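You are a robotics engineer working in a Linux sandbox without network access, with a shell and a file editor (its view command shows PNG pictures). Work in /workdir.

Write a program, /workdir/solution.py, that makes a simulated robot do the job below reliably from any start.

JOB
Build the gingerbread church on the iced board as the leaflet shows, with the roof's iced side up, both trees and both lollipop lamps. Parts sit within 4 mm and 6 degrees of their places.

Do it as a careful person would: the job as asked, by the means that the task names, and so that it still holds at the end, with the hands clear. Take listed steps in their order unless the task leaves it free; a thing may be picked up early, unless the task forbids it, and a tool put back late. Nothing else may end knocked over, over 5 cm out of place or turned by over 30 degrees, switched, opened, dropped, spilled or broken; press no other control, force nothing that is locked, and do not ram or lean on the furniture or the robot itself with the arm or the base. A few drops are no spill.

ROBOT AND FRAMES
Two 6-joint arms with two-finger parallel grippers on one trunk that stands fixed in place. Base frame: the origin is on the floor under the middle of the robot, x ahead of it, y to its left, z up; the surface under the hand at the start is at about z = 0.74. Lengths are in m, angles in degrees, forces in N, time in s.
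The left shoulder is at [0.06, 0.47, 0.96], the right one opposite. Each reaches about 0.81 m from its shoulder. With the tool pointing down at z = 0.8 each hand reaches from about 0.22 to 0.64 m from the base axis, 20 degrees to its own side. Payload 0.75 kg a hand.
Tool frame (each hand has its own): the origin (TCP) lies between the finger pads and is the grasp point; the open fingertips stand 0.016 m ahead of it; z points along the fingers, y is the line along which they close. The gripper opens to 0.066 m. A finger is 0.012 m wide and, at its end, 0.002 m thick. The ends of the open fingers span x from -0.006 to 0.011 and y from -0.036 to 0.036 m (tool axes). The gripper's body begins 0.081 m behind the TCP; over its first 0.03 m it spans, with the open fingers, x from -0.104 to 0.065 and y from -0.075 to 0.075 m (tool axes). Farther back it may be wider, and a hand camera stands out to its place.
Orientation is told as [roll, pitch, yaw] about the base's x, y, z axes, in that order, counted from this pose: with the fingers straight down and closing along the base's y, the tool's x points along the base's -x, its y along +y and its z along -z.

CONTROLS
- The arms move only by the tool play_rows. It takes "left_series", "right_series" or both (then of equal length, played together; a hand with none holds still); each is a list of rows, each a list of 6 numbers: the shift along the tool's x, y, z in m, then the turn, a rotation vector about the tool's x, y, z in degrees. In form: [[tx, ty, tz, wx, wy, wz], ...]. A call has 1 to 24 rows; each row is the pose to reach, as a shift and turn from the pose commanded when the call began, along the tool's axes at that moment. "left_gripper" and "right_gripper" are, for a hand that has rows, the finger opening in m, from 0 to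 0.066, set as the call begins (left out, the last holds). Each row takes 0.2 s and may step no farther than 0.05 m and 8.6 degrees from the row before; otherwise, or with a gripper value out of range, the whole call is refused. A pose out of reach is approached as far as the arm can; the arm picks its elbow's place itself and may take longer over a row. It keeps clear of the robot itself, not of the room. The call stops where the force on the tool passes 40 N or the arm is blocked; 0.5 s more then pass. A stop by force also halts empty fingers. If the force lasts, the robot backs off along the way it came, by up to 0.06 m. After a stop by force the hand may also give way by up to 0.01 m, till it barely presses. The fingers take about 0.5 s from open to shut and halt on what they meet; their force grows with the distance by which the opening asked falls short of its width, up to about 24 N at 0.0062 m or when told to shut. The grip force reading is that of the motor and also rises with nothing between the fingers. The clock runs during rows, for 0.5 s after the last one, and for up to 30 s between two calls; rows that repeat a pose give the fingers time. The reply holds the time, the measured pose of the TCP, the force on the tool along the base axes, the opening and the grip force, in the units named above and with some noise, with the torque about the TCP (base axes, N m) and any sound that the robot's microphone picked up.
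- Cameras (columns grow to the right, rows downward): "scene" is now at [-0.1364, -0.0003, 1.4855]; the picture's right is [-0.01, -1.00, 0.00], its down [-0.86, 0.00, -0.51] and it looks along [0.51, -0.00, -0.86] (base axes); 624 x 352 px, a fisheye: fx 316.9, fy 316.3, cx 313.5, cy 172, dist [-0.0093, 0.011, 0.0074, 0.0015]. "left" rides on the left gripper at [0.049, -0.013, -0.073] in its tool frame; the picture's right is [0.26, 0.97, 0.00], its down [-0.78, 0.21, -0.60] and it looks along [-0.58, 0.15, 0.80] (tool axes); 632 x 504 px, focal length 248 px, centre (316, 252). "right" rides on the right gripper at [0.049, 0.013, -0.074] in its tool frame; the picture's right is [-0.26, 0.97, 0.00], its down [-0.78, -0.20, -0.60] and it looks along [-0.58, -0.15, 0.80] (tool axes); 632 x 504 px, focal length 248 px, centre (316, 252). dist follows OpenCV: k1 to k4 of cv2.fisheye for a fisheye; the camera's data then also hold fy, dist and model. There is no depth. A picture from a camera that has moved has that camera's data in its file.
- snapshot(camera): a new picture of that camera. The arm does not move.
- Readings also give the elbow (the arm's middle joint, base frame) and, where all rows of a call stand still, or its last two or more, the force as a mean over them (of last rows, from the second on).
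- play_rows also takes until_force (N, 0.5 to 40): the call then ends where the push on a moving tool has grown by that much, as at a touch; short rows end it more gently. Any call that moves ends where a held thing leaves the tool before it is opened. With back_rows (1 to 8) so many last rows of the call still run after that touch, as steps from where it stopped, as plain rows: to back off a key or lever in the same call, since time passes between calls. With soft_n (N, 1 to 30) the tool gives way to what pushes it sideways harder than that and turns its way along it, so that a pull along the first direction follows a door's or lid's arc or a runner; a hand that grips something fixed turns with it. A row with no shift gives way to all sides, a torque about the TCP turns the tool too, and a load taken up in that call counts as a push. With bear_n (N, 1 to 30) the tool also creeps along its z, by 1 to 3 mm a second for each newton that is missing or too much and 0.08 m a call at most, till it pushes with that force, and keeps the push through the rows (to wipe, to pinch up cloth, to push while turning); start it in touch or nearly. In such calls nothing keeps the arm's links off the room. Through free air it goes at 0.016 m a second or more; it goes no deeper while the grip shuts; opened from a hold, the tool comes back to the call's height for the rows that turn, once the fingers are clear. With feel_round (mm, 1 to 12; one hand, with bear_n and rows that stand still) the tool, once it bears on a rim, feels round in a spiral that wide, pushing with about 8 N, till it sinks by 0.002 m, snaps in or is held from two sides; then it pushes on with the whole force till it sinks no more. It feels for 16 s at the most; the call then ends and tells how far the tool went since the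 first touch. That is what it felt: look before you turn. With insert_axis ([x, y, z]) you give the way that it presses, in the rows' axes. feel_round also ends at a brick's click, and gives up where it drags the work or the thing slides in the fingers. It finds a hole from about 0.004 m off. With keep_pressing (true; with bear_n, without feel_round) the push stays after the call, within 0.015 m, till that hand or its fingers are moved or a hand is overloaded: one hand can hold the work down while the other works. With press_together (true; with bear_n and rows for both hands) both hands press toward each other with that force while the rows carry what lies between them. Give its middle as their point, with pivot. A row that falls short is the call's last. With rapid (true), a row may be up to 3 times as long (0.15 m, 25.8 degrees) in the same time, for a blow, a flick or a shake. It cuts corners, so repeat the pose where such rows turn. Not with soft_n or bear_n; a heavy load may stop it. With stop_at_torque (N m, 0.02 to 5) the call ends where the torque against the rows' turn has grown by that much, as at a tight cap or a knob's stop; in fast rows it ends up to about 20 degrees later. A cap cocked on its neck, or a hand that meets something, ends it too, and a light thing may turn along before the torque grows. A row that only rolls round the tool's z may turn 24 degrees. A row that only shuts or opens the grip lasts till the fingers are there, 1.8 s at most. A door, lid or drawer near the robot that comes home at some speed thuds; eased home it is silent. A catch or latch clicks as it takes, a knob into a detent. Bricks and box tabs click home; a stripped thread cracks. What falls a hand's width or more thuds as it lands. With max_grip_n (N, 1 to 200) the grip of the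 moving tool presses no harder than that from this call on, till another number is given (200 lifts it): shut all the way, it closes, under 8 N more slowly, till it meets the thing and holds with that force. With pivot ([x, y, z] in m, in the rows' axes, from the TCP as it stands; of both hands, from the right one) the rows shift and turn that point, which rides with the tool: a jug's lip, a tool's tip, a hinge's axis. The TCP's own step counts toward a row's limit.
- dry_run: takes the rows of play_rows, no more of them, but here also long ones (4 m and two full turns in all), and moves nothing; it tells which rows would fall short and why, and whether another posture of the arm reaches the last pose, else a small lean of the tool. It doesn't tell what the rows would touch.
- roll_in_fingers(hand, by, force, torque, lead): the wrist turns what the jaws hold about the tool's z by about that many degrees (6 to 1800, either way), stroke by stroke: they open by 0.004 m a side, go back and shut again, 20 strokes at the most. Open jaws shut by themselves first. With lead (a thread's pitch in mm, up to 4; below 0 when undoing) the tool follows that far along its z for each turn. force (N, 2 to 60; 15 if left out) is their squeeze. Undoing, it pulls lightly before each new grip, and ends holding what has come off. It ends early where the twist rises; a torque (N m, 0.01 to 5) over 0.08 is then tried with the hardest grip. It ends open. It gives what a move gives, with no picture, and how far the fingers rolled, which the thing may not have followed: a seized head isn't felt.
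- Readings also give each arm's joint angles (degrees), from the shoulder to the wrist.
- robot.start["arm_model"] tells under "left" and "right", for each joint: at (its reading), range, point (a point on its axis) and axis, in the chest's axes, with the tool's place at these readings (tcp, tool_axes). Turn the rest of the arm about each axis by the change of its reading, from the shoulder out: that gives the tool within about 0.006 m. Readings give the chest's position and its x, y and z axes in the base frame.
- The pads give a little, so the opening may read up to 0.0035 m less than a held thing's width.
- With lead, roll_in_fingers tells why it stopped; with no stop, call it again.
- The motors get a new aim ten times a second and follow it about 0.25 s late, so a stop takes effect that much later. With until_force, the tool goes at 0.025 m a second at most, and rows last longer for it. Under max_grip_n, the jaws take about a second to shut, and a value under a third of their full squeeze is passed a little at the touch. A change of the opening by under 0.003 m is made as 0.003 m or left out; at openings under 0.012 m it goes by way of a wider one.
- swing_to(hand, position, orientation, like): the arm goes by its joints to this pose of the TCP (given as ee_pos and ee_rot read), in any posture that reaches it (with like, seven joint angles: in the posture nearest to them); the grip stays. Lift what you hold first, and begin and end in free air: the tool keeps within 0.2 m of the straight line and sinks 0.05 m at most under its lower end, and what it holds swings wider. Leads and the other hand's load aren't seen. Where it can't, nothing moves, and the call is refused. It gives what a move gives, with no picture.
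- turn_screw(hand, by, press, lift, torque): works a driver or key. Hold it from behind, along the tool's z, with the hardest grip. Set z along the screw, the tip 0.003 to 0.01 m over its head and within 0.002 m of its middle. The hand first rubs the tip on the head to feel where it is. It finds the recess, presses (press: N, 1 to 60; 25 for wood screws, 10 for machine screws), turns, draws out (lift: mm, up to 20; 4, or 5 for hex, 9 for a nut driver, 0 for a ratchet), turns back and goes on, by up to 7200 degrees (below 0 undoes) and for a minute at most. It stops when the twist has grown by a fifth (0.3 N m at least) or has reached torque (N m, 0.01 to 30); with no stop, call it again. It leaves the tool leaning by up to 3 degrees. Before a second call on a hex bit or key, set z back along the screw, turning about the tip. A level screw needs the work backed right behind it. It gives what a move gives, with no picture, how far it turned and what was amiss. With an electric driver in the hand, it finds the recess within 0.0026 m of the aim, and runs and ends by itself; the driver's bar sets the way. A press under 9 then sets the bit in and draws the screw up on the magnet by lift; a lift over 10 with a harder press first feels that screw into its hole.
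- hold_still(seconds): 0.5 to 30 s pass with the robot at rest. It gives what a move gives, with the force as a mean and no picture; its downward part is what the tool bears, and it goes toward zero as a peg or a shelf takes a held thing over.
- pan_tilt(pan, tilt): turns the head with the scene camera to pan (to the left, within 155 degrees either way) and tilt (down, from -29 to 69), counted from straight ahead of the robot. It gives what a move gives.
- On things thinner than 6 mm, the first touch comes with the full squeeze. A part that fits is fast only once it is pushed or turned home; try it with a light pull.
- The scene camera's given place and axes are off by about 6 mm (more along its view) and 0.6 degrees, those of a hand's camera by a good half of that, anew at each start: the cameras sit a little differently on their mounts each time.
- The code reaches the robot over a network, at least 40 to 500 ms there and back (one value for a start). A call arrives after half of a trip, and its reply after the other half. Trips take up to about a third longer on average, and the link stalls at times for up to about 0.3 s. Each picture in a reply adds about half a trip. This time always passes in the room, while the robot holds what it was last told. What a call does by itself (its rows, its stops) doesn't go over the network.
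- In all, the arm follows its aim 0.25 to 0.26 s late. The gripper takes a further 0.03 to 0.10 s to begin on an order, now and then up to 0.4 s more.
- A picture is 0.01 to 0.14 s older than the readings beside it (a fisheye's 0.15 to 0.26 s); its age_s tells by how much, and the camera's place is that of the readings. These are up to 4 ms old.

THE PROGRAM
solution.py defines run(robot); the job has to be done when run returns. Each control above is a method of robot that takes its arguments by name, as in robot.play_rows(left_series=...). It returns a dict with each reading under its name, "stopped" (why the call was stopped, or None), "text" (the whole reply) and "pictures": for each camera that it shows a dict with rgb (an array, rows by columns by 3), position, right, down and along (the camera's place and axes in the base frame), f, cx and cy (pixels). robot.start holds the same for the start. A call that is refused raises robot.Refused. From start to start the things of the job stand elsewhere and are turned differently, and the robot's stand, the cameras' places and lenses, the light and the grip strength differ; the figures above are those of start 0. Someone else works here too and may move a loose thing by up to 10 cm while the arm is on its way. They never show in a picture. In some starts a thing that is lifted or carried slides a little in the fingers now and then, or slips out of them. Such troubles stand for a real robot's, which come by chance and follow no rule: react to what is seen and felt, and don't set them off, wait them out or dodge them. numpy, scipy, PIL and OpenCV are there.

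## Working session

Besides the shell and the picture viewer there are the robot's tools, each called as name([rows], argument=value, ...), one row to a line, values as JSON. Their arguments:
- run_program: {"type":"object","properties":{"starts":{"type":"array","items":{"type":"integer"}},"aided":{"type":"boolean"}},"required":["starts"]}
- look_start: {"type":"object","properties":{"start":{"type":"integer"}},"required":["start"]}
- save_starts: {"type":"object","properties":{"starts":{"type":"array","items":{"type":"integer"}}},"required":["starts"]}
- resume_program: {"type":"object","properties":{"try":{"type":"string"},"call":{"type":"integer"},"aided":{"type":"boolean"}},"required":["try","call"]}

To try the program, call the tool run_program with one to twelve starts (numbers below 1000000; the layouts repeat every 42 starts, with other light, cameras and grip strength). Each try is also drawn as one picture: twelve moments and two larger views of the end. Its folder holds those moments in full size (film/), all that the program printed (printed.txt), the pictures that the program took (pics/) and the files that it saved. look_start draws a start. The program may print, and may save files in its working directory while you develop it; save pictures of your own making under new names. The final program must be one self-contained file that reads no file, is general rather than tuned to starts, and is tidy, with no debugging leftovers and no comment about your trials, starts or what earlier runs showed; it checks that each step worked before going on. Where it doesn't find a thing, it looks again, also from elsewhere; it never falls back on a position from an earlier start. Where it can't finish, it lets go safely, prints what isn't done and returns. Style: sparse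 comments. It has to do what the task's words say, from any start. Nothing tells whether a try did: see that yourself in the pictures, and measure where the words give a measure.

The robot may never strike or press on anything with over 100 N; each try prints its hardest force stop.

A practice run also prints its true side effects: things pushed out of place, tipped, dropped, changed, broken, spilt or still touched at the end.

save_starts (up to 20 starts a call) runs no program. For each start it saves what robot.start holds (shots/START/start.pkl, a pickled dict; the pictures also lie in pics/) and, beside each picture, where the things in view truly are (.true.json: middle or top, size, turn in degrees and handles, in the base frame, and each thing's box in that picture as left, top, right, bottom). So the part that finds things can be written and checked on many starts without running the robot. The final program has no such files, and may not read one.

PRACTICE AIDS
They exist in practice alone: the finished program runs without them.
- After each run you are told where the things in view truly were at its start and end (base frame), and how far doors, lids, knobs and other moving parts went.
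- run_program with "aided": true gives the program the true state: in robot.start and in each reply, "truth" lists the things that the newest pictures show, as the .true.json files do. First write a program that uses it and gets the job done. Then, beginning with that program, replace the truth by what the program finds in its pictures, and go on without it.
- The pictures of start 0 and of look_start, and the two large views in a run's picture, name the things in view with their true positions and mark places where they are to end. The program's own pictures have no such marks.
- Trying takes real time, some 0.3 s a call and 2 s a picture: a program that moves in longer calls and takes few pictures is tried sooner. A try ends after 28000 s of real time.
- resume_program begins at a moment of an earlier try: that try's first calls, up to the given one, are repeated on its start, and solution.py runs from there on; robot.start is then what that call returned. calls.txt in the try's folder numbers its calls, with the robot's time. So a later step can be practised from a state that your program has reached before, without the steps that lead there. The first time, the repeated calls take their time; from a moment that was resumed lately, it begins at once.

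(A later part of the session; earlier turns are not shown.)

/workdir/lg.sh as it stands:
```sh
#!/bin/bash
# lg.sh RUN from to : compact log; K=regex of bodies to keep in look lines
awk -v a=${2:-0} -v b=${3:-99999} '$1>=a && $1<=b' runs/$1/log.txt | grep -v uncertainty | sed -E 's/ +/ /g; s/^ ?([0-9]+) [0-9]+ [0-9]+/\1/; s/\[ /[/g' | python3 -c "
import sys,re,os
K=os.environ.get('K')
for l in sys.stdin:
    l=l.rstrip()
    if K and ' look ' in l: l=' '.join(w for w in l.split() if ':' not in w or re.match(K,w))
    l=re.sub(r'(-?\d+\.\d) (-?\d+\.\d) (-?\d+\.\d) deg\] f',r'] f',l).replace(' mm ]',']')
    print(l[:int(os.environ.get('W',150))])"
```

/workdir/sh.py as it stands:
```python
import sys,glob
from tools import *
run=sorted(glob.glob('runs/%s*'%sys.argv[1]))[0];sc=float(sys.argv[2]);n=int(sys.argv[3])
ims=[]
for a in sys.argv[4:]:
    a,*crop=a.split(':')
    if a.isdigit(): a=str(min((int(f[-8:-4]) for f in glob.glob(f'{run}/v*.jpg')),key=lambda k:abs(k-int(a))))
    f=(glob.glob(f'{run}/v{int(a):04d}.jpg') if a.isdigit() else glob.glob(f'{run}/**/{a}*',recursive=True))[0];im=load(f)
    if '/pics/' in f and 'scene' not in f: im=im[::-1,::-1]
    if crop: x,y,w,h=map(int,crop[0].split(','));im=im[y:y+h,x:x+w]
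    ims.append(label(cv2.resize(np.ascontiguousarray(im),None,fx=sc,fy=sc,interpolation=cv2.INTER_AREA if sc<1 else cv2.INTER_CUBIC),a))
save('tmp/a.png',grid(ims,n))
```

```bash
cd /workdir && cat src/e_world.py; sed -n 60,280p src/a_base.py
```

```text
# ---------------------------------------------------------------- the estimate of where everything is

def spread(degrees, mm):
    return np.r_[np.ones(3) * degrees * DEG, np.ones(3) * mm * MM]


def level(degrees, mm, tilt=0.05, height=0.1):
    """The spread of a thing that rests on a level top."""
    return spread((tilt, tilt, degrees), (mm, mm, height))


def sight_error(body, eye):
    """The covariance that one picture leaves at best: little across the line of sight, more along it."""
    ray, radius, A = body.middle - eye[:3, 3], body.shape.radius, adjoint(moved(EYE, body.middle))
    depth, along = 0.2 * MM * min(norm(ray) / radius, 6), np.outer(unit(ray), unit(ray))
    tilt = depth / max(radius, 50 * MM)
    return A @ (block_diag(tilt ** 2 * (np.eye(3) - along), depth ** 2 * along) + np.diag(spread(0.08, 0.12) ** 2)) @ A.T


class Body:
    """Something with a pose relative to its parent, and six places in the world's covariance."""

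    def __init__(self, world, kind, parent, local, sigma, shape=None):
        self.kind, self.parent, self.local, self.shape = kind, parent, local, shape or SHAPES.get(kind)
        self.slot = slice(6 * len(world.bodies), 6 * len(world.bodies) + 6)
        self.known, self.fit, self.seen, self.strikes = True, 0.0, 0, 0
        world.bodies.append(self)
        world.P = np.pad(world.P, (0, 6))
        world.loosen(self, sigma)

    @property
    def pose(self):
        return self.parent.pose @ self.local if self.parent else self.local

    @property
    def middle(self):
        return apply(self.pose, self.shape.middle)

    def twists(self):
        return adjoint(self.pose)

    def nudged(self, local, step):
        return local @ expm(step)


class Joints(Body):
    """The tool pose as read, corrected by an offset per joint (kept in `local`)."""

    def __init__(self, world, side):
        super().__init__(world, 'joints', None, np.zeros(6), np.repeat([0.9, 3.5], 3) * DEG)
        self.side, self.q = side, np.zeros(6)

    @property
    def pose(self):
        return forward(self.side, self.q + self.local)

    def twists(self):
        return joint_twists(self.side, self.q + self.local)

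    def nudged(self, local, step):
        return local + step


class World:
    """A Kalman filter over all poses, updated by fitting the shapes' edges to pictures."""

    FAIR, GOOD = 0.35, 0.5

    def __init__(self):
        self.bodies, self.hands, self.P = [], [], np.zeros((0, 0))

    def loosen(self, body, sigma, frame=None):
        """Adds a spread, given in the body's own axes or in those of the pose `frame`."""
        A = np.diag(sigma) if frame is None else adjoint(inv(body.pose) @ frame) * sigma
        self.P[body.slot, body.slot] += A @ A.T

    def save(self):
        return self.P.copy(), [(b.parent, b.local, b.known) for b in self.bodies]

    def load(self, saved):
        self.P = saved[0].copy()
        for b, state in zip(self.bodies, saved[1]):
            b.parent, b.local, b.known = state

    def attach(self, body, parent, T, sigma, frame=None):
        """Forgets what was known of the body and puts it at the pose T."""
        body.parent, body.local, body.known = parent, inv(parent.pose) @ T if parent else T, True
        self.P[body.slot], self.P[:, body.slot] = 0, 0
        self.loosen(body, sigma, frame)

    def fade(self, body, keep, sigma):
        body.local = expm(keep * logm(body.local))
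        self.P[body.slot] *= keep
        self.P[:, body.slot] *= keep
        self.loosen(body, sigma * np.sqrt(1 - keep ** 2))

    def jacobian(self, body):
        J = np.zeros((6, len(self.P)))
        while body:
            J[:, body.slot], body = body.twists(), body.parent
        return J

    def covariance(self, body, seen_from):
        """Of the body's pose relative to another body, in its own axes."""
        J = adjoint(inv(body.pose)) @ (self.jacobian(body) - self.jacobian(seen_from))
        return J @ self.P @ J.T

    def placed(self, without=()):
        return [(b.shape, b.pose) for b in self.bodies if b.shape and b.known and b not in without]

    def scenery(self, eye):
        robot = [(s, T) for hand in self.hands for s, T in hand.placed() if s is not PALM_SHAPE or apart(T, eye)[0] > 120]
        return Scenery(self.placed() + robot, eye[:3, 3])

    def outlines(self, picture, camera, bodies, span):
        eye = camera.pose
        scenery = self.scenery(eye)
        found = {b: Outline(b.shape, b.pose, picture, eye, scenery) for b in bodies}
        found = {b: o for b, o in found.items() if len(o.hue) >= 10}
        for o in found.values() if span else ():
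            o.search(picture, span)
        return found

    def doubt(self, body, camera, outline):
        """How far, in pixels, the outline may lie from where it is expected."""
        J = outline.jacobian @ (self.jacobian(body) - self.jacobian(camera))
        return np.percentile(np.sqrt(np.abs(dot(J @ self.P, J))), 90)

    def absorb(self, picture, camera, bodies):
        """Updates by the sure bodies first, then by the others, leaving out those that don't fit."""
        for b in self.bodies:
            b.fit, b.seen = 0.0, 0
        waiting = [b for b in bodies if b.known]
        while found := self.outlines(picture, camera, waiting, 0):
            sure, saved = [b for b, o in found.items() if self.doubt(b, camera, o) < 3.5], self.save()
            group, least = (sure, self.FAIR) if sure else (list(found), self.GOOD - 0.05)
            guess = None if sure else self.coarse_step(picture, camera, group)
            while group:
                self.update(picture, camera, group, guess=guess)
                if all(b.fit > least for b in group):
                    break
                self.load(saved)
                group = [b for b in group if b.fit > least]
            waiting = [b for b in found if b not in (sure or group or found)]

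    def agreement(self):
        """How well the last picture fitted as a whole."""
        return sum(b.fit * b.seen for b in self.bodies) / (sum(b.seen for b in self.bodies) + 10)

    def overlap(self, body, T):
        """How deep, in mm, the body at the pose T would be in its parent or in what else stands on that."""
        others = [b for b in self.bodies if body.parent in (b, b.parent) and b is not body and b.shape and b.known]
        return -min((min(b.shape.clearance(body.shape.skin, inv(b.pose) @ T, 1), body.shape.clearance(b.shape.skin, inv(T) @ b.pose, 1))
                     for b in others if body.parent), default=0)

    def refit(self, picture, camera, body, sigma, frame):
        """Looks farther afield for a body that doesn't fit; keeps the result only if it is possible and clearly better."""
        saved, before = self.save(), (body.fit, body.seen)
        for scale in (0.4, 1, 2):
            self.loosen(body, scale * sigma, frame)
            self.update(picture, camera, [body], guess=self.coarse_step(picture, camera, [body]))
            if body.fit > max(self.GOOD, before[0] + 0.12) and body.seen > 0.5 * before[1] and self.overlap(body, body.pose) < 1.6:
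                return
            self.load(saved)
        body.fit, body.seen = before

    def update(self, picture, camera, bodies, spans=(7, 3), guess=None):
        """Fits the bodies' edges; `guess` is a first step for the whole state. Returns the outlines used."""
        before = [b.local for b in self.bodies]
        step, P, found = np.zeros(len(self.P)) if guess is None else guess, self.P, {}
        for span in spans:
            self.restore(before, step)
            found = self.outlines(picture, camera, bodies, span)
            if not found:
                break
            G = np.concatenate([self.jacobian(b) - self.jacobian(camera) for b in found])
            prior, start = G @ self.P @ G.T, (G @ step).reshape(-1, 6)
            blocks = [slice(6 * k, 6 * k + 6) for k in range(len(found))]
            widths = []
            for (b, o), k in zip(found.items(), blocks):
                prior[k, k] += sight_error(b, camera.pose)
                widths.append(np.clip(1.5 * np.sqrt(dot(o.jacobian @ prior[k, k], o.jacobian)), 0.9, span / 2))
            twist = start
            for relax in (1, 1, 0.7, 0.5, 0.35, 0.2, 0) if span > 3 else (1, 0.5, 0, 0):
                H, g = np.zeros_like(prior), np.zeros(len(prior))
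                for (b, o), k, width, t, t0 in zip(found.items(), blocks, widths, twist, start):
                    sigma = 0.9 + relax * (width - 0.9)
                    target, o.weight = o.match(o.jacobian @ (t - t0), sigma)
                    weighted = o.jacobian.T * (o.weight * o.trust / sigma ** 2)
                    H[k, k], g[k] = weighted @ o.jacobian, weighted @ (target + o.jacobian @ t0)
                gain = np.linalg.solve(np.eye(len(g)) + H @ prior, np.c_[g, H])
                twist = (prior @ gain[:, 0]).reshape(-1, 6)
            PG = self.P @ G.T
            step, P = PG @ gain[:, 0], self.P - PG @ gain[:, 1:] @ PG.T
        self.restore(before, step)
        self.P = (P + P.T) / 2
        for b in bodies:
            b.fit, b.seen = (found[b].quality(), len(found[b].hue)) if b in found else (0.0, 0)
        return found

    def restore(self, locals_, step):
        for b, local in zip(self.bodies, locals_):
            b.local = b.nudged(local, step[b.slot])

    def coarse_step(self, picture, camera, bodies):
        """Draws states from the spread and homes in on those in which the outlines have their hues inside only."""
        found, rng = self.outlines(picture, camera, bodies, 0), np.random.default_rng(0)
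        samples = [(b, o, k) for b, o in found.items() for k in np.nonzero(o.behind != o.hue)[0]]
        if len(samples) < 10:
            return None
        samples = [samples[k] for k in rng.choice(len(samples), 260, p=share([len(o.hue) ** -0.5 for _, o, _ in samples]))]
        X, normal, hue = (np.array([getattr(o, name)[k] for _, o, k in samples]) for name in ('X', 'normal', 'hue'))
        values, vectors = np.linalg.eigh(self.P)
        root = vectors * np.sqrt(np.maximum(values, 0))
        twists = {b: ((self.jacobian(b) - self.jacobian(camera)) @ root).T for b in found}
        moves = np.concatenate([np.cross(twists[b][:, :3], o.X[k]) + twists[b][:, 3:] for b, o, k in samples], axis=1)
        modes = np.linalg.eigh(moves @ moves.T)[1][:, -min(6 * len(found), 9):].T
        moves, best = (modes @ moves).astype(np.float32), np.zeros((1, len(modes)))
        wide = int(np.clip(max(self.doubt(b, camera, o) for b, o in found.items()) / 5, 2.5, 6))
        for scale, blur, count in ((1.2, wide + 0.5, 700 * wide), (0.4, wide + 0.5, 400 * wide), (0.25, 2.5, 800),
                                   (0.15, 1.5, 600), (0.08, 1.5, 400), (0.05, 1, 300)):
            z = np.r_[best, best[rng.integers(len(best), size=count)] + scale * rng.standard_normal((count, len(modes)))]
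            pixels, out = picture.pixels(camera.pose, X + (z @ moves).reshape(len(z), -1, 3)), (1 + 0.6 * blur) * normal
            score = picture.hue_at(pixels - out, hue, blur) - picture.hue_at(pixels + out, hue, blur)
            best = z[np.argsort(0.002 * dot(z, z) - score.mean(1))[:12]]
        return root @ (best[0] @ modes)


def apply(T, X):
    return X @ T[:3, :3].T + T[:3, 3]


def norm(v):
    return np.linalg.norm(v, axis=-1)


def unit(v):
    return v / np.maximum(norm(v), 1e-12)[..., None]


def dot(a, b):
    return np.einsum('...i,...i', a, b)


def share(weights):
    return np.divide(weights, np.sum(weights))


def adjoint(T):
    """Maps a twist (turn, shift) in the frame T to the base frame."""
    A = np.zeros((6, 6))
    A[:3, :3] = A[3:, 3:] = T[:3, :3]
    A[3:, :3] = np.cross(T[:3, 3], T[:3, :3].T).T
    return A


def apart(A, B):
    """Distance in mm and angle in degrees between two poses."""
    cosine = (np.sum(A[:3, :3] * B[:3, :3]) - 1) / 2
    return norm(A[:3, 3] - B[:3, 3]) / MM, np.arccos(np.clip(cosine, -1, 1)) / DEG


def heading(T):
    return np.arctan2(T[1, 0], T[0, 0]) / DEG


# ---------------------------------------------------------------- shapes

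BROWN, GREEN, WHITE, YELLOW, WAFFLE, BLUE, WOOD, BLACK, RED, ANY = range(10)
SMOOTH, SHARP = 0, 1
PLANES = 14


class Shape:
    """Convex solids (for sight lines and clearance) and sample points on their edges. Built in mm."""

    def __init__(self):
        self.samples, self.solids = [], []

    def add_solid(self, normals, corners, hue, at):
        normals, corners = unit(np.array(normals, float)) @ at[:3, :3].T, apply(at, np.array(corners) * MM)
        planes = np.c_[normals, (corners @ normals.T).max(0)]
        middle = (corners.min(0) + corners.max(0)) / 2
        self.solids.append((np.resize(planes, (PLANES, 4)), np.r_[middle, norm(corners - middle).max()], hue, corners))

    def add_samples(self, points, along, n1, n2, hue, kind, at, bevel=0.0):
        vectors = [np.broadcast_to(v, points.shape) @ at[:3, :3].T for v in (along, n1, n2)]
        self.samples.append(np.c_[apply(at, points * MM), *vectors, np.tile([bevel * MM, hue, kind], (len(points), 1))])

    def add_edge(self, a, b, n1, n2, hue, at, bevel=0.0, step=2.0):
        a, b, n1, n2 = (np.array(v, float) for v in (a, b, n1, n2))
        count = int((norm(b - a) - 0.73) / step)
        if count:
            inset = bevel * (n1 + n2) / max(1 + n1 @ n2, 0.3)
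            points = a + np.outer((np.arange(count) + 0.8) / (count + 0.6), b - a) - inset
            self.add_samples(points, unit(b - a), n1, n2, hue, SHARP, at, bevel)

    def plate(self, outline, thick, hue, at=EYE, bevel=0.4, step=2.0):
        """A counter-clockwise outline in x and z, extruded along y."""
        P = np.insert(np.array(outline, float), 1, 0, axis=1)
        Q = np.roll(P, -1, 0)
        out = unit(np.cross([0, 1, 0], Q - P))
        half = np.array([0, thick / 2, 0])
        for k in range(len(P)):
            for s in (1, -1):
                self.add_edge(P[k] + s * half, Q[k] + s * half, out[k], (0, s, 0), hue, at, bevel, step)
            if np.cross(out[k - 1], out[k])[1] < -0.3:
                self.add_edge(P[k] - half, P[k] + half, out[k - 1], out[k], hue, at, bevel, step / 2)
        levels = np.unique(P[:, 2].round(2))
        for low, high in zip(levels, levels[1:]):
            ks = [k for k in range(len(P)) if (P[k, 2] - (low + high) / 2) * (Q[k, 2] - (low + high) / 2) < 0]
            ends = {k: [P[k] + (Q[k] - P[k]) * (z - P[k, 2]) / (Q[k, 2] - P[k, 2]) for z in (low, high)] for k in ks}
            ks.sort(key=lambda k: ends[k][0][0] + ends[k][1][0])
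            for a, b in zip(ks[::2], ks[1::2]):
                normals = [out[a], out[b], (0, 1, 0), (0, -1, 0), (0, 0, 1), (0, 0, -1)]
                self.add_solid(normals, [c + s * half for c in ends[a] + ends[b] for s in (1, -1)], hue, at)
        return self

    def box(self, size, hue, at=EYE, **more):
        """Stands on the origin of `at`."""
        x, y, z = size
        return self.plate([(-x / 2, 0), (x / 2, 0), (x / 2, z), (-x / 2, z)], y, hue, at, **more)

    def taper(self, sections, hue, at=EYE):
        """Solids between rectangles (z, x0, x1, y0, y1), without edge samples."""
        for a, b in zip(sections, sections[1:]):
            dz, dx0, dx1, dy0, dy1 = np.subtract(b, a) / (b[0] - a[0])
            normals = [(-1, 0, dx0), (1, 0, -dx1), (0, -1, dy0), (0, 1, -dy1), (0, 0, 1), (0, 0, -1)]
            self.add_solid(normals, [(x, y, s[0]) for s in (a, b) for x in s[1:3] for y in s[3:]], hue, at)
        return self

    def lathe(self, profile, hue, at=EYE, step=2.0, solid=True):
        """Points (radius, z), from the bottom outward and up, spun about z."""
        P = np.array(profile, float)
        d = np.diff(P, axis=0)
        out = unit(np.c_[d[:, 1], -d[:, 0]])

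        def spun(r, z, count):
            a = np.arange(count) * 2 * np.pi / count
            return np.c_[r * np.cos(a), r * np.sin(a), np.full(count, z)]

        for k in range(len(d)):
            if abs(out[k, 0]) > 0.1:
                count = max(1, int(norm(d[k]) / step + 0.03))
                for t in (np.arange(count) + 0.5) / count:
                    n = spun(*out[k], 24)
                    self.add_samples(spun(*(P[k] + t * d[k]), 24), n, n, n, hue, SMOOTH, at)
            if solid and d[k, 1] > 0:
                corners = np.r_[spun(*P[k], 12), spun(*P[k + 1], 12)]
                self.add_solid(np.r_[spun(*out[k], 24)[1::2], [(0, 0, 1), (0, 0, -1)]], corners, hue, at)
            if k and out[k - 1, 0] * out[k, 1] - out[k - 1, 1] * out[k, 0] > 0.45:
                count = max(12, int(2 * np.pi * P[k, 0] / step))
                along = np.cross([0, 0, 1], spun(1, 0, count))
                self.add_samples(spun(*P[k], count), along, spun(*out[k - 1], count), spun(*out[k], count), hue, SHARP, at)
        return self

    def bead(self, radii, hue, at):
        k = np.arange(130) + 0.5
        z = 1 - k / 65
        ball = np.c_[np.sqrt(1 - z * z) * np.cos(2.39996 * k), np.sqrt(1 - z * z) * np.sin(2.39996 * k), z]
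        n = unit(ball / radii)
        self.add_samples(ball * radii, n, n, n, hue, SMOOTH, at)
        normals = np.r_[np.eye(3), -np.eye(3), list(itertools.product((1, -1), repeat=3))] / radii
        self.add_solid(normals, ball * radii * 0.88, hue, at)
        return self

    def done(self):
        self.planes, self.balls, self.solid_hue = (np.array([s[k] for s in self.solids]) for k in range(3))
        self.corners = np.concatenate([s[3] for s in self.solids])
        S = np.concatenate(self.samples) if self.samples else np.zeros((0, 15))
        S = S[self.distance(S[:, :3]) + S[:, 12] > -0.15 * MM]
        self.points, self.along, self.n1, self.n2 = S[:, 0:3], S[:, 3:6], S[:, 6:9], S[:, 9:12]
        self.bevel, self.hue, self.kind = S[:, 12], S[:, 13].astype(int), S[:, 14].astype(int)
        self.middle = (self.corners.min(0) + self.corners.max(0)) / 2
        self.radius = norm(self.corners - self.middle).max()
        grid = 12 * MM * np.stack(np.meshgrid(range(-6, 7), range(-3, 4), range(11)), -1).reshape(-1, 3)
        sparse = self.points[np.unique((self.points / (4 * MM)).round(), axis=0, return_index=True)[1]]
        self.skin = np.insert(np.r_[sparse, grid[self.distance(grid) < -MM]], 3, 0, axis=1)
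        rng = np.random.default_rng(0)
        k = rng.choice(len(self.balls), 80, p=share(self.balls[:, 3]))
        self.core = np.array([rng.dirichlet(np.full(len(self.solids[j][3]), 0.2)) @ self.solids[j][3] for j in k])
        self.core_hue = self.solid_hue[k]
        return self

    def distance(self, X, reach=12 * MM):
        """Signed distance of points from the solids (never overestimated), capped at `reach`."""
        result = np.broadcast_to(reach, len(X)).copy()
        if len(X):
            centres, radii = self.balls[:, :3], self.balls[:, 3]
            k = np.nonzero(norm(centres - np.clip(centres, X.min(0), X.max(0))) < radii + result.max())[0]
            near = dot(X, X)[:, None] - 2 * X @ centres[k].T + dot(centres[k], centres[k])
            i, j = np.nonzero(near < (radii[k] + result[:, None]) ** 2)
            planes = self.planes[k[j]]
            np.minimum.at(result, i, (np.einsum('ijk,ik->ij', planes[..., :3], X[i]) - planes[..., 3]).max(1, initial=-1))
        return result

    def clearance(self, skin, T=EYE, reach=25):
        """The least distance in mm between the solids and a skin at the pose T."""
        return (self.distance(apply(T, skin[:, :3]), reach * MM + skin[:, 3]) - skin[:, 3]).min() / MM


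class Obstacles(Shape):
    """The solids of several placed shapes."""

    def __init__(self, placed):
        super().__init__()
        planes = [s.planes[..., :3] @ T[:3, :3].T for s, T in placed]
        self.planes = np.concatenate([np.dstack([n, s.planes[..., 3] + n @ T[:3, 3]]) for n, (s, T) in zip(planes, placed)])
        self.balls = np.concatenate([placed_skin(s.balls, T) for s, T in placed])


def placed_skin(skin, T):
    return np.c_[apply(T, skin[:, :3]), skin[:, 3]]


class Scenery:
    """Shapes at given poses, as seen from one eye point."""

    def __init__(self, placed, eye):
        self.placed = placed
        self.normals = np.concatenate([s.planes[..., :3] @ T[:3, :3].T for s, T in placed]).astype(np.float32)
        self.heights = np.concatenate([s.planes[..., 3] - s.planes[..., :3] @ apply(inv(T), eye) for s, T in placed])
        self.heights = self.heights.astype(np.float32)
        self.centres = np.concatenate([apply(T, s.balls[:, :3]) for s, T in placed]) - eye
        radii = np.concatenate([s.balls[:, 3] for s, _ in placed])
        tangent = dot(self.centres, self.centres) - radii ** 2
        self.cone = np.where(tangent > 0, np.sqrt(np.abs(tangent)), -9).astype(np.float32)
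        self.hue = np.r_[np.concatenate([s.solid_hue for s, _ in placed]), ANY]
        self.backdrop = (radii > 150 * MM) & (self.hue[:-1] != BLACK)
        self.owner = np.r_[np.concatenate([np.full(len(s.balls), k) for k, (s, _) in enumerate(placed)]), -1]

    def owner_of(self, shape, T):
        return next((k for k, (s, at) in enumerate(self.placed) if s is shape and np.allclose(at, T)), -2)

    def cast(self, rays):
        """Depth and index of the first solid along each unit ray (-1 for none). Slabs hide nothing that lies on them."""
        rays = rays.astype(np.float32)
        i, j = np.nonzero(rays @ self.centres.T.astype(np.float32) > self.cone)
        rate = dot(self.normals[j], rays[i, None])
        t = self.heights[j] / np.where(rate == 0, 1e-9, rate)
        enter, leave = np.where(rate < 0, t, -9).max(1, initial=-9), np.where(rate < 0, 9, t).min(1, initial=9)
        hit = np.nonzero((enter < leave) & (enter > 0))[0]
        enter += 30 * MM * self.backdrop[j]
        hit = hit[np.argsort(-enter[hit])]
        depth, solid = np.full(len(rays), 9.0), np.full(len(rays), -1)
        depth[i[hit]], solid[i[hit]] = enter[hit], j[hit]
        return depth, solid
```

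```bash
cd /workdir && K='cap|ca19' W=170 ./lg.sh 038_start7 545 570 | cut -c1-170; grep "hunt\|cap " runs/038_start7/log.txt | head -12 | cut -c1-200; K='lotr|uptr' W=170 ./lg.sh 038_start30 850 1100 | grep -v " line \| sink " | cut -c1-170
```

```text
545 look l (6.1s)
545 confirm roof panel True true-est [-0.6 1.3 0.9] tilt 45 yaw -90.0 (24.1s)
545 checkpoint 545
545 ===== 10 cap
549 look r (8.9s)
549 hunt cap [263. -101. 757.] 0.71 [-0. -0.03 -1. ] - (24.4s)
552 look r ca19:63/267 (10.9s)
555 look r ca19:55/323
555 confirm cap True true-est - (442.8s)
555 search cap (492.8s)
555 FAILED in plan no way to carry the cap
555 FAILED in carry no way to carry the cap
557 checkpoint 557
557 ===== 10 cap
559 look r ca19:57/188 (6.5s)
559 confirm cap True true-est - (12.9s)
559 FAILED in plan no way to carry the cap
559 FAILED in carry no way to carry the cap
560 checkpoint 560
560 ===== 10 cap
562 look r ca19:38/157
564 look r ca19:45/211 (11.0s)
566 look r ca19:59/215
566 confirm cap True true-est - (35.5s)
566 FAILED in plan no way to carry the cap
566 FAILED in carry no way to carry the cap
567 checkpoint 567
567 ===== 10 cap
569 look r ca19:62/189
569 confirm cap True true-est - (4.4s)
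569 FAILED in plan no way to carry the cap
569 FAILED in carry no way to carry the cap
570 checkpoint 570
570 ===== 10 cap
  12    24   89 hunt lollipop [279. 342. 753.] 0.82 [0.29 0.96 0.03] [ 2.6 -0.8  4. ] tilt 90 yaw 164.0 (8.0s)
  12    24   93 hunt lollipop [339. 306. 749.] 0.79 [0.49 0.87 0.06] - (4.0s)
  25    68  221 hunt spire [ 267. -186.  788.] 0.74 [ 0. -0.  1.] - 
   cap False [0.  0.  2.5] 
 549  1487 1994 hunt cap [ 263. -101.  757.] 0.71 [-0.   -0.03 -1.  ] - (24.4s)
 555  1585 2436 confirm cap True true-est - (442.8s)
 555  1585 2436 search cap (492.8s)
 559  1602 2454 confirm cap True true-est - (12.9s)
 566  1643 2493 confirm cap True true-est - (35.5s)
 569  1653 2499 confirm cap True true-est - (4.4s)
 574  1671 2515 confirm cap True true-est - (13.2s)
 579  1691 2534 confirm cap True true-est - (15.7s)
850 checkpoint 850
850 ===== 14 lower tree half
850 plan r [6. -0. 49.] dir [0.26 0. -0.97] release [0.0 0.0 0.0 mm -0.0 0.0 -180.0 deg]
853 look r lotrha14:72/93 lotrha15:80/111 uptrha16:81/117
854 grip r 22 -> 21.9
857 grip r 0 -> 5.3
857 take lower tree half [-0.2 0.0 1.0 mm -0.0 -0.2 0.0 deg] (13.9s)
858 plan r [6. -0. 48.] dir [0.26 0. -0.97] release [0.0 0.0 0.0 mm 0.0 0.0 180.0 deg]
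862 look r lotrha14:67/55
865 look l lotrha14:60/94 lotrha15:75/14
868 look l lotrha14:62/64
870 look l lotrha14:62/75
870 measure_held lower tree half in hand [5.5 -0.0 46.6 mm 178.0 0.2 23.3 deg] true-est [-2.4 0.8 -0.9] tilt 1 yaw 90.0 (39.2s)
872 look l lotrha14:52/68
883 peck lower tree half 8 CAUGHT (30.3s)
885 look r lotrha14:67/55
887 look l lotrha14:59/66
890 look l lotrha14:62/62
893 look l lotrha14:54/62
893 measure_held lower tree half in hand [5.4 0.0 47.0 mm 177.9 0.5 23.9 deg] true-est [-2.2 1.6 -0.3] tilt 2 yaw 90.0 (45.1s)
895 look l lotrha14:52/63
900 peck lower tree half 8 CAUGHT (15.6s)
902 look r lotrha14:68/55
905 look l lotrha14:63/60
908 look l lotrha14:58/72
911 look l lotrha14:62/63
911 measure_held lower tree half in hand [5.2 0.1 46.7 mm 177.8 0.4 24.5 deg] true-est [-1.2 0.6 -0.9] tilt 1 yaw 89.0 (49.1s)
913 look l lotrha14:57/63
927 peck lower tree half 8 through (36.5s)
928 look l lotrha14:62/40
930 grip r 15 -> 15.3
932 look l lotrha14:69/134
933 look r lotrha14:66/95
933 placed 14 lower tree half [0.4 0.2 0.1 mm -0.2 0.1 0.1 deg] true-est [-1.8 1.4 -0.4] tilt 0 yaw 90.0
936 checkpoint 936
936 ===== 15 lower tree half
936 plan r [-6. -0. 49.] dir [-0.26 0. -0.97] release [0.0 0.0 0.0 mm 0.0 -0.0 -0.0 deg]
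938 look r lotrha15:78/98 uptrha16:77/107 uptrha17:82/129
939 grip r 22 -> 21.9
942 grip r 0 -> 4.6
942 take lower tree half [-0.2 -0.0 0.8 mm 0.0 0.2 0.0 deg] (11.5s)
943 plan r [-6. -0. 48.] dir [-0.26 0. -0.96] release [0.0 0.0 0.0 mm -0.0 -0.0 -0.0 deg]
946 look r lotrha14:65/104 lotrha15:67/44 (4.7s)
948 look l lotrha14:79/113 lotrha15:70/57
951 look l lotrha14:79/36 lotrha15:71/18 (4.2s)
954 look l lotrha14:78/138 lotrha15:55/61
954 measure_held lower tree half in hand [-6.6 -0.1 47.0 mm -0.4 -163.9 -0.3 deg] true-est [-2.7 1.5 -0.8] tilt 1 yaw -90.0 (49.5s)
956 look l lotrha14:75/144 lotrha15:55/59
968 peck lower tree half 8 through (26.5s)
969 look l lotrha14:76/145 lotrha15:57/45
971 grip r 15 -> 14.6
973 look l lotrha14:76/138 lotrha15:72/125 (4.9s)
974 look r lotrha14:66/105 lotrha15:67/101 (4.1s)
974 placed 15 lower tree half [-0.3 -0.0 -0.2 mm -0.2 -0.3 -0.0 deg] true-est [-2.6 1.4 -0.3] tilt 0 yaw -91.0
976 checkpoint 976
976 ===== 16 upper tree half
976 plan r [18. 0. 34.] dir [-0.26 -0. -0.97] release [0.0 0.0 0.0 mm 0.0 0.0 180.0 deg]
978 look r uptrha16:74/115 uptrha17:82/155
979 grip r 22 -> 21.6
982 grip r 0 -> 4.9
982 take upper tree half [1.4 0.0 0.5 mm 0.0 0.2 -0.0 deg] (9.2s)
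983 plan r [16. 0. 34.] dir [-0.26 -0. -0.96] release [0.0 0.0 16.0 mm 0.0 0.0 180.0 deg]
986 look r lotrha14:48/47 lotrha15:65/109 uptrha16:67/113
989 look l lotrha14:64/117 lotrha15:69/82 uptrha16:77/120
991 look l lotrha14:68/124 lotrha15:73/82 uptrha16:83/118
991 measure_held upper tree half in hand [17.6 -0.1 34.8 mm -0.0 -159.1 -0.9 deg] true-est [-1.9 0.5 0.7] tilt 6 yaw 179.0 (23.3s)
993 look r lotrha14:51/51 lotrha15:66/106 uptrha16:66/114
997 look l lotrha14:64/135 lotrha15:65/106 uptrha16:63/117
999 look l lotrha14:65/131 uptrha16:60/101
1001 look l lotrha14:58/128 lotrha15:70/68 uptrha16:76/108
1001 measure_held upper tree half in hand [17.3 -0.2 34.9 mm -0.1 -158.7 -0.8 deg] true-est [-1.3 0.5 0.8] tilt 6 yaw 180.0 (36.1s)
1003 look l lotrha14:60/127 lotrha15:63/53 uptrha16:81/106
1007 peck upper tree half 62 through (11.4s)
1009 look l lotrha14:56/108 uptrha16:78/104
1023 peck upper tree half 34 through (27.5s)
1025 look l lotrha14:42/90 uptrha16:75/110
1026 peck upper tree half 0 CAUGHT (13.7s)
1028 look r lotrha14:47/37 lotrha15:62/146 uptrha16:30/116
1030 look l lotrha14:42/45 uptrha16:57/78
1032 look l lotrha14:43/64 uptrha16:64/97
1035 look l lotrha14:43/60 uptrha16:60/60
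1035 measure_held upper tree half in hand [14.9 -0.2 33.5 mm -0.3 -174.5 -0.2 deg] true-est [-1.7 1.5 0.3] tilt 17 yaw 179.0 (47.4s)
1037 look l lotrha14:44/49 uptrha16:55/67
1038 peck upper tree half 0 CAUGHT (15.1s)
1040 look r lotrha14:41/52 lotrha15:65/159 uptrha16:49/106
1042 look l lotrha14:39/52 lotrha15:55/11 uptrha16:56/60
1044 look l lotrha14:38/47 uptrha16:69/52
1046 look l lotrha14:37/71 lotrha15:65/53 uptrha16:58/64
1046 measure_held upper tree half in hand [13.4 -0.2 33.2 mm 1.5 176.1 1.3 deg] true-est [-2.1 0.8 0.6] tilt 11 yaw 178.0 (28.5s)
1048 look l lotrha14:38/56 uptrha16:63/56
1049 peck upper tree half 0 through (16.0s)
1050 look l lotrha14:38/49 uptrha16:60/55
1052 grip r 15 -> 15.0
1054 look l lotrha14:19/66 lotrha15:78/14 uptrha16:22/76 (4.0s)
1055 look r lotrha14:15/107 lotrha15:67/154 uptrha16:41/94 (4.9s)
1055 placed 16 upper tree half [0.6 -0.4 -0.1 mm -0.0 0.1 0.0 deg] true-est [24. 1.3 -28.5] tilt 99 yaw 89.0
1062 look l lotrha14:30/82 lotrha15:67/110 uptrha16:15/123 (4.1s)
1065 look l lotrha14:33/118 lotrha15:67/145 uptrha16:16/125 (5.2s)
1067 look l lotrha14:30/121 lotrha15:76/155 uptrha16:22/123 (4.6s)
1067 confirm upper tree half False true-est [23.8 1.6 -28.9] tilt 99 yaw 89.0 (31.8s)
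1067 lose upper tree half
1069 look l lotrha14:26/167 lotrha15:73/165
1071 look l lotrha14:36/156 lotrha15:75/168
1073 look l lotrha14:22/147 lotrha15:62/185
1073 confirm lower tree half False true-est [24.4 0.3 -22.3] tilt 99 yaw 89.0 (21.9s)
1073 lose lower tree half
1073 checkpoint 1073
1073 ===== 14 lower tree half
1075 look l lotrha15:77/130
1075 hunt lower tree half [314. 63. 755.] 0.67 [0.99 -0.02 -0.12] [-3.7 0.5 2.9] tilt 99 yaw 89.0
1077 look l lotrha14:61/166 lotrha15:62/155
1081 look l lotrha14:72/79 lotrha15:69/109
1081 confirm lower tree half True true-est [-2.2 1. 0.2] tilt 99 yaw 89.0 (15.3s)
1081 search lower tree half (22.8s)
1081 plan l [-0. -13. -1.] dir [0. 0.97 0.26] > r [12. 0. 51.] dir [0.26 -0. -0.97] release [0.0 0.0 0.0 mm 0.0 0.0 180.0 deg]
1085 look l lotrha14:59/93 lotrha15:66/150
1086 grip l 66 -> 66.0
1089 grip l 0 -> 51.0
1089 take lower tree half [-0.4 -0.0 1.0 mm -0.0 0.1 0.0 deg] (15.2s)
1090 !! play_rows stopped in row 10 (left hand): the held thing left the tool; the commanded pose is now the measured one None ['stopped in row 10 (left hand): the held t
1091 anchor left adrift False off [-0.03 0.02 -0.02 -0.11 0.06 -0.05]
1091 FAILED in carry the left arm stopped: stopped in row 10 (left hand): the held thing left the tool; the commanded pose is now the measured one
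1091 lose lower tree half
1093 checkpoint 1093
1093 ===== 14 lower tree half
1095 look l lotrha15:70/112
1095 hunt lower tree half [299. 64. 760.] 0.72 [0.99 -0.1 -0.01] [-2.7 1.8 1. ] tilt 90 yaw 84.0
1097 look l lotrha14:77/167 lotrha15:72/34 (4.5s)
1099 look l lotrha14:63/174 lotrha15:70/129
1099 confirm lower tree half True true-est [-2.1 1.7 -0.3] tilt 90 yaw 84.0 (15.3s)
1099 search lower tree half (23.6s)
1099 plan l [0. -14. 2.] dir [-0. 1. -0.] > r [12. -0. 51.] dir [0.26 0. -0.97] release [0.0 0.0 0.0 mm 0.0 0.0 180.0 deg]
```

```bash
cd /workdir && for s in 2 4 5 6 9 30; do echo == $s; awk '/===== 16/{p=1} /===== 18/{p=0} p' runs/038_start$s/log.txt | grep " plan \| peck \| placed \|measure_held" | sed -E 's/ +/ /g; s/^ ?([0-9]+) [0-9]+ [0-9]+/\1/; s/upper tree half//' | cut -c1-130 | head -30; done
```

```text
== 2
1113 plan r [18. -0. 34.] dir [-0.26 0. -0.97] release [ 0.0 0.0 0.0 mm -0.0 -0.0 180.0 deg] 
1120 plan r [16. -0. 33.] dir [-0.27 0. -0.96] release [ 0.0 0.0 16.0 mm -0.0 -0.0 180.0 deg] 
1127 measure_held  in hand [ 17.1 -0.0 32.8 mm -0.1 -165.1 0.1 deg] true-est [4.5 2.9 0.4] tilt 0 yaw -179.0 (17.1s)
1132 peck  62 through (12.7s)
1139 peck  34 through (11.5s)
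1142 peck  0 through (6.8s)
1148 placed 16  [ 0.3 -0.5 -0.5 mm 0.4 0.0 -0.1 deg] true-est [4.5 2.5 0.5] tilt 0 yaw -179.0
1151 plan r [18. 0. 34.] dir [-0.26 -0. -0.97] release [ 0.0 0.0 0.0 mm 0.0 -0.0 180.0 deg] 
1158 plan r [17. 0. 30.] dir [-0.26 -0. -0.97] release [ 0.0 0.0 16.0 mm -0.0 -0.0 180.0 deg] 
1165 measure_held  in hand [ 16.7 -0.0 30.8 mm -0.0 -165.1 -0.1 deg] true-est [ 5.1 3.1 -0.8] tilt 1 yaw -178.0 (18.6s)
1170 peck  62 CAUGHT (11.5s)
1178 measure_held  in hand [ 17.0 -0.1 30.9 mm 0.4 -165.0 0.1 deg] true-est [4.2 2.9 0.5] tilt 1 yaw -179.0 (26.0s)
1186 peck  62 through (15.9s)
1195 peck  34 through (14.1s)
1198 peck  0 through (7.9s)
1204 placed 17  [ 0.3 0.1 -0.6 mm 0.2 -0.1 0.2 deg] true-est [5.1 2.5 0.7] tilt 0 yaw -178.0
== 4
985 plan r [18. 0. 34.] dir [-0.26 -0. -0.97] release [ 0.0 0.0 0.0 mm 0.0 0.0 180.0 deg] 
992 plan r [17. -0. 32.] dir [-0.27 -0. -0.96] release [ 0.0 0.0 8.0 mm 0.0 0.0 180.0 deg] 
999 measure_held  in hand [ 17.2 -0.1 31.2 mm 0.0 -164.3 -1.0 deg] true-est [-4.4 4. 0.7] tilt 1 yaw -178.0 (19.6s)
1008 peck  62 through (19.1s)
1013 peck  34 CAUGHT (15.6s)
1018 measure_held  in hand [ 16.8 -0.2 31.6 mm -0.1 -164.1 -1.2 deg] true-est [-3.5 4.6 0.6] tilt 1 yaw -178.0 (13.1s)
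1032 peck  34 through (25.3s)
1035 peck  0 through (7.1s)
1041 placed 16  [ -0.7 -0.6 -0.3 mm 0.3 -0.0 0.1 deg] true-est [-3.6 4.2 0.6] tilt 0 yaw -178.0
1045 plan r [18. 0. 34.] dir [-0.26 -0. -0.97] release [ 0.0 0.0 0.0 mm 0.0 0.0 180.0 deg] 
1052 plan r [19. 0. 34.] dir [-0.26 -0. -0.97] release [ 0.0 0.0 0.0 mm 0.0 0.0 180.0 deg] 
1061 measure_held  in hand [ 18.8 -0.1 33.6 mm -0.2 -161.2 -0.3 deg] true-est [-2.9 4.5 -0.2] tilt 4 yaw -178.0 (24.6s)
1069 peck  62 through (13.9s)
1077 peck  34 CAUGHT (16.6s)
1083 measure_held  in hand [ 19.4 -0.3 34.0 mm -0.5 -161.2 -0.3 deg] true-est [-2.5 4.6 0.3] tilt 1 yaw -178.0 (24.5s)
1094 peck  34 CAUGHT (29.9s)
1102 measure_held  in hand [ 19.3 -0.3 34.0 mm -0.3 -161.3 -0.4 deg] true-est [-2.7 4.6 -0.1] tilt 0 yaw -178.0 (24.0s)
1115 peck  34 through (21.4s)
1118 peck  0 through (8.9s)
1124 placed 17  [ -0.7 -0.5 -0.5 mm -0.3 -0.4 0.5 deg] true-est [-3.3 4.5 0. ] tilt 0 yaw -178.0
== 5
845 plan r [18. -0. 29.] dir [-0.71 0. -0.71] > l [-16. -0. 26.] dir [ 0.5 0. -0.87] release [ 0.0 0.0 0.0 mm 0.0 -0.0 -0.0 deg] (
852 plan r [17. -0. 30.] dir [-0.7 0. -0.71] > l [-16. -0. 26.] dir [ 0.5 0. -0.87] release [ 0.0 0.0 0.0 mm 0.0 -0.0 -0.0 deg] 
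855 measure_held  in hand [ 17.3 0.0 28.7 mm 0.1 -135.9 -0.1 deg] true-est [ 2.1 -1. -0.3] tilt 48 yaw -63.0 (7.8s)
867 plan l [-16. -0. 25.] dir [ 0.5 0. -0.87] release [ 0.0 0.0 0.0 mm 0.0 -0.0 -0.0 deg] 
875 measure_held  in hand [-15.6 0.2 25.4 mm -0.6 150.2 0.3 deg] true-est [ 2.2 -1.8 -0.1] tilt 0 yaw -177.0 (19.0s)
887 peck  62 through (25.2s)
900 peck  34 through (23.2s)
903 peck  0 CAUGHT (9.6s)
909 placed 16  [ 0.9 -0.7 -0.1 mm 0.1 0.2 0.7 deg] true-est [ 1.9 -1.9 -0.5] tilt 0 yaw -177.0
912 plan r [24. -0. 35.] dir [-0.71 0. -0.71] > l [-16. -0. 26.] dir [ 0.5 0. -0.87] release [ 0.0 0.0 0.0 mm 0.0 -0.0 -0.0 deg] 
919 plan r [23. -0. 36.] dir [-0.7 0. -0.71] > l [-21. -0. 15.] dir [ 0.26 0. -0.97] release [ 0.0 0.0 8.0 mm 0.0 -0.0 -0.0 deg] 
922 measure_held  in hand [ 23.6 0.2 35.1 mm -0.9 -134.9 -0.4 deg] true-est [ 2.5 -1.5 0.1] tilt 34 yaw -47.0 (7.6s)
933 plan l [-20. -0. 15.] dir [ 0.26 0. -0.97] release [ 0.0 0.0 8.0 mm 0.0 -0.0 -0.0 deg] 
939 measure_held  in hand [-18.4 -0.0 13.8 mm -177.7 0.3 -23.4 deg] true-est [ 2.2 -1.7 -1.3] tilt 0 yaw -178.0 (8.3s)
943 peck  62 through (7.5s)
951 peck  34 through (14.2s)
954 peck  0 through (6.7s)
960 placed 17  [ -2.0 1.3 -0.6 mm -0.8 -0.2 -0.3 deg] true-est [ 1.5 -1.3 -0.1] tilt 0 yaw -177.0
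== 6
1250 plan r [18. -0. 34.] dir [-0.26 0. -0.97] release [ 0.0 0.0 0.0 mm 0.0 -0.0 180.0 deg] 
1257 plan r [16. -0. 33.] dir [-0.26 0. -0.96] release [ 0.0 -0.0 16.0 mm 0.0 -0.0 180.0 deg] 
1263 measure_held  in hand [ 17.1 -0.0 33.2 mm -0.0 -165.0 -0.0 deg] true-est [ 8.2 0.2 -0.2] tilt 0 yaw -173.0 (15.1s)
1269 peck  62 through (10.6s)
1278 peck  34 through (13.3s)
1281 peck  0 through (8.4s)
1287 placed 16  [ 0.3 0.0 -0.2 mm -0.0 0.0 0.3 deg] true-est [8.1 0.4 0.4] tilt 0 yaw -173.0
1291 plan r [18. -0. 34.] dir [-0.26 0. -0.97] release [ 0.0 0.0 0.0 mm 0.0 -0.0 180.0 deg] 
1298 plan r [17. -0. 33.] dir [-0.26 0. -0.96] release [ 0.0 0.0 16.0 mm 0.0 -0.0 180.0 deg] 
1305 measure_held  in hand [ 17.6 -0.1 32.7 mm -0.2 -165.1 0.0 deg] true-est [ 7.9 -0.3 -0.8] tilt 0 yaw -173.0 (19.1s)
1308 peck  62 CAUGHT (9.2s)
1318 measure_held  in hand [ 17.9 -0.2 32.8 mm -0.5 -165.0 -0.3 deg] true-est [ 7.2 -0.6 0.2] tilt 1 yaw -174.0 (55.5s)
1322 peck  62 through (8.8s)
1331 peck  34 through (16.4s)
1334 peck  0 through (8.2s)
1340 placed 17  [ -0.3 -1.2 -0.2 mm -0.0 -0.2 -0.5 deg] true-est [ 7.3 -0.1 0.3] tilt 0 yaw -174.0
== 9
1010 plan r [18. -0. 34.] dir [-0.26 0. -0.97] release [ 0.0 0.0 0.0 mm 0.0 -0.0 180.0 deg] 
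1017 plan r [17. 0. 32.] dir [-0.26 0. -0.97] release [ 0.0 0.0 0.0 mm 0.0 -0.0 180.0 deg] 
1023 measure_held  in hand [ 16.5 0.1 32.8 mm -1.1 -165.2 0.2 deg] true-est [-2.6 -0.1 0.5] tilt 1 yaw -176.0 (12.0s)
1030 peck  62 CAUGHT (15.6s)
1036 measure_held  in hand [ 16.4 -0.0 32.9 mm -1.8 -165.6 0.8 deg] true-est [-2.9 0.4 0.1] tilt 1 yaw -176.0 (19.9s)
1040 peck  62 through (10.4s)
1053 peck  34 CAUGHT (27.0s)
1060 measure_held  in hand [ 16.2 -0.1 32.1 mm -1.3 -165.0 0.9 deg] true-est [-2.9 0.4 -1.1] tilt 1 yaw -177.0 (27.0s)
1069 peck  34 through (20.4s)
1072 peck  0 CAUGHT (10.4s)
1078 placed 16  [ 0.9 0.4 -0.8 mm -0.2 0.1 -0.5 deg] true-est [-1.9 1.1 0.8] tilt 0 yaw -176.0
1081 plan r [18. 0. 34.] dir [-0.26 -0. -0.97] release [ 0.0 0.0 0.0 mm 0.0 0.0 180.0 deg] 
1088 plan r [17. 0. 32.] dir [-0.26 -0. -0.96] release [ 0.0 0.0 8.0 mm 0.0 -0.0 180.0 deg] 
1098 measure_held  in hand [ 16.9 0.1 31.6 mm 0.5 -165.2 0.6 deg] true-est [-1.9 0.5 -0.2] tilt 1 yaw -175.0 (26.8s)
1106 peck  62 through (15.7s)
1114 peck  34 CAUGHT (16.5s)
1123 measure_held  in hand [ 17.2 0.1 32.1 mm 0.7 -165.5 0.5 deg] true-est [-2.4 0.2 -0.2] tilt 1 yaw -175.0 (38.4s)
1133 peck  34 through (20.2s)
1136 peck  0 through (9.5s)
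1142 placed 17  [ 0.3 -0.7 -0.8 mm 0.1 -0.0 -0.2 deg] true-est [-1.8 1.1 0.8] tilt 0 yaw -175.0
== 30
976 plan r [18. 0. 34.] dir [-0.26 -0. -0.97] release [ 0.0 0.0 0.0 mm 0.0 0.0 180.0 deg] 
983 plan r [16. 0. 34.] dir [-0.26 -0. -0.96] release [ 0.0 0.0 16.0 mm 0.0 0.0 180.0 deg] 
991 measure_held  in hand [ 17.6 -0.1 34.8 mm -0.0 -159.1 -0.9 deg] true-est [-1.9 0.5 0.7] tilt 6 yaw 179.0 (23.3s)
1001 measure_held  in hand [ 17.3 -0.2 34.9 mm -0.1 -158.7 -0.8 deg] true-est [-1.3 0.5 0.8] tilt 6 yaw 180.0 (36.1s)
1007 peck  62 through (11.4s)
1023 peck  34 through (27.5s)
1026 peck  0 CAUGHT (13.7s)
1035 measure_held  in hand [ 14.9 -0.2 33.5 mm -0.3 -174.5 -0.2 deg] true-est [-1.7 1.5 0.3] tilt 17 yaw 179.0 (47.4s)
1038 peck  0 CAUGHT (15.1s)
1046 measure_held  in hand [ 13.4 -0.2 33.2 mm 1.5 176.1 1.3 deg] true-est [-2.1 0.8 0.6] tilt 11 yaw 178.0 (28.5s)
1049 peck  0 through (16.0s)
1055 placed 16  [ 0.6 -0.4 -0.1 mm -0.0 0.1 0.0 deg] true-est [ 24. 1.3 -28.5] tilt 99 yaw 89.0
1081 plan l [ -0. -13. -1.] dir [0. 0.97 0.26] > r [12. 0. 51.] dir [ 0.26 -0. -0.97] release [ 0.0 0.0 0.0 mm 0.0 0.0 180.0 deg] 
1099 plan l [ 0. -14. 2.] dir [-0. 1. -0.] > r [12. -0. 51.] dir [ 0.26 0. -0.97] release [ 0.0 0.0 0.0 mm 0.0 0.0 180.0 deg] 
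1107 plan l [ 0. -14. 2.] dir [-0. 1. -0.] > r [12. -0. 51.] dir [ 0.26 0. -0.97] release [ 0.0 0.0 0.0 mm -0.0 -0.0 180.0 deg] 
1111 measure_held lower tree half in hand [ -0.1 -13.2 2.4 mm -69.5 -69.6 -70.1 deg] true-est [-2.1 0.1 -0.9] tilt 56 yaw 47.0 (6.
1122 plan r [13. -0. 50.] dir [ 0.26 -0. -0.97] release [ 0.0 0.0 0.0 mm -0.0 0.0 180.0 deg] 
1134 measure_held lower tree half in hand [ 14.2 0.1 48.8 mm -0.7 165.7 0.8 deg] true-est [-2.4 1.5 0.2] tilt 1 yaw -91.0 (53.6s)
1148 peck lower tree half 8 through (27.9s)
1154 placed 14 lower tree half [ -0.5 -0.0 -0.1 mm 0.7 0.0 -0.3 deg] true-est [-2.2 1.8 -0.2] tilt 0 yaw -91.0
1158 plan r [ 3. 0. 67.] dir [-0.26 -0. -0.97] release [ 0.0 0.0 16.0 mm 0.0 -0.0 180.0 deg] 
1165 plan r [ 2. 0. 64.] dir [-0.26 -0. -0.97] release [ 0.0 0.0 16.0 mm 0.0 -0.0 180.0 deg] 
1174 measure_held  in hand [ 1.6 0.0 63.7 mm 0.1 -164.4 0.1 deg] true-est [-1.5 1.1 0.1] tilt 1 yaw -180.0 (22.0s)
1181 peck  62 CAUGHT (16.3s)
1190 measure_held  in hand [ 1.5 0.1 63.9 mm 0.2 -164.6 -0.1 deg] true-est [-2. 0.6 0.4] tilt 1 yaw -180.0 (26.3s)
1200 peck  62 through (16.6s)
1211 peck  34 CAUGHT (22.5s)
1221 measure_held  in hand [ 1.7 0.2 63.9 mm -0.6 -164.4 -0.3 deg] true-est [-1.5 0.1 -0. ] tilt 2 yaw 180.0 (32.3s)
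1233 peck  34 through (22.1s)
1236 peck  0 through (8.6s)
```

```bash
cd /workdir && python3 sh.py 038_start7 0.5 3 25 27 549 552 555 559
```

```text
(no output)
```

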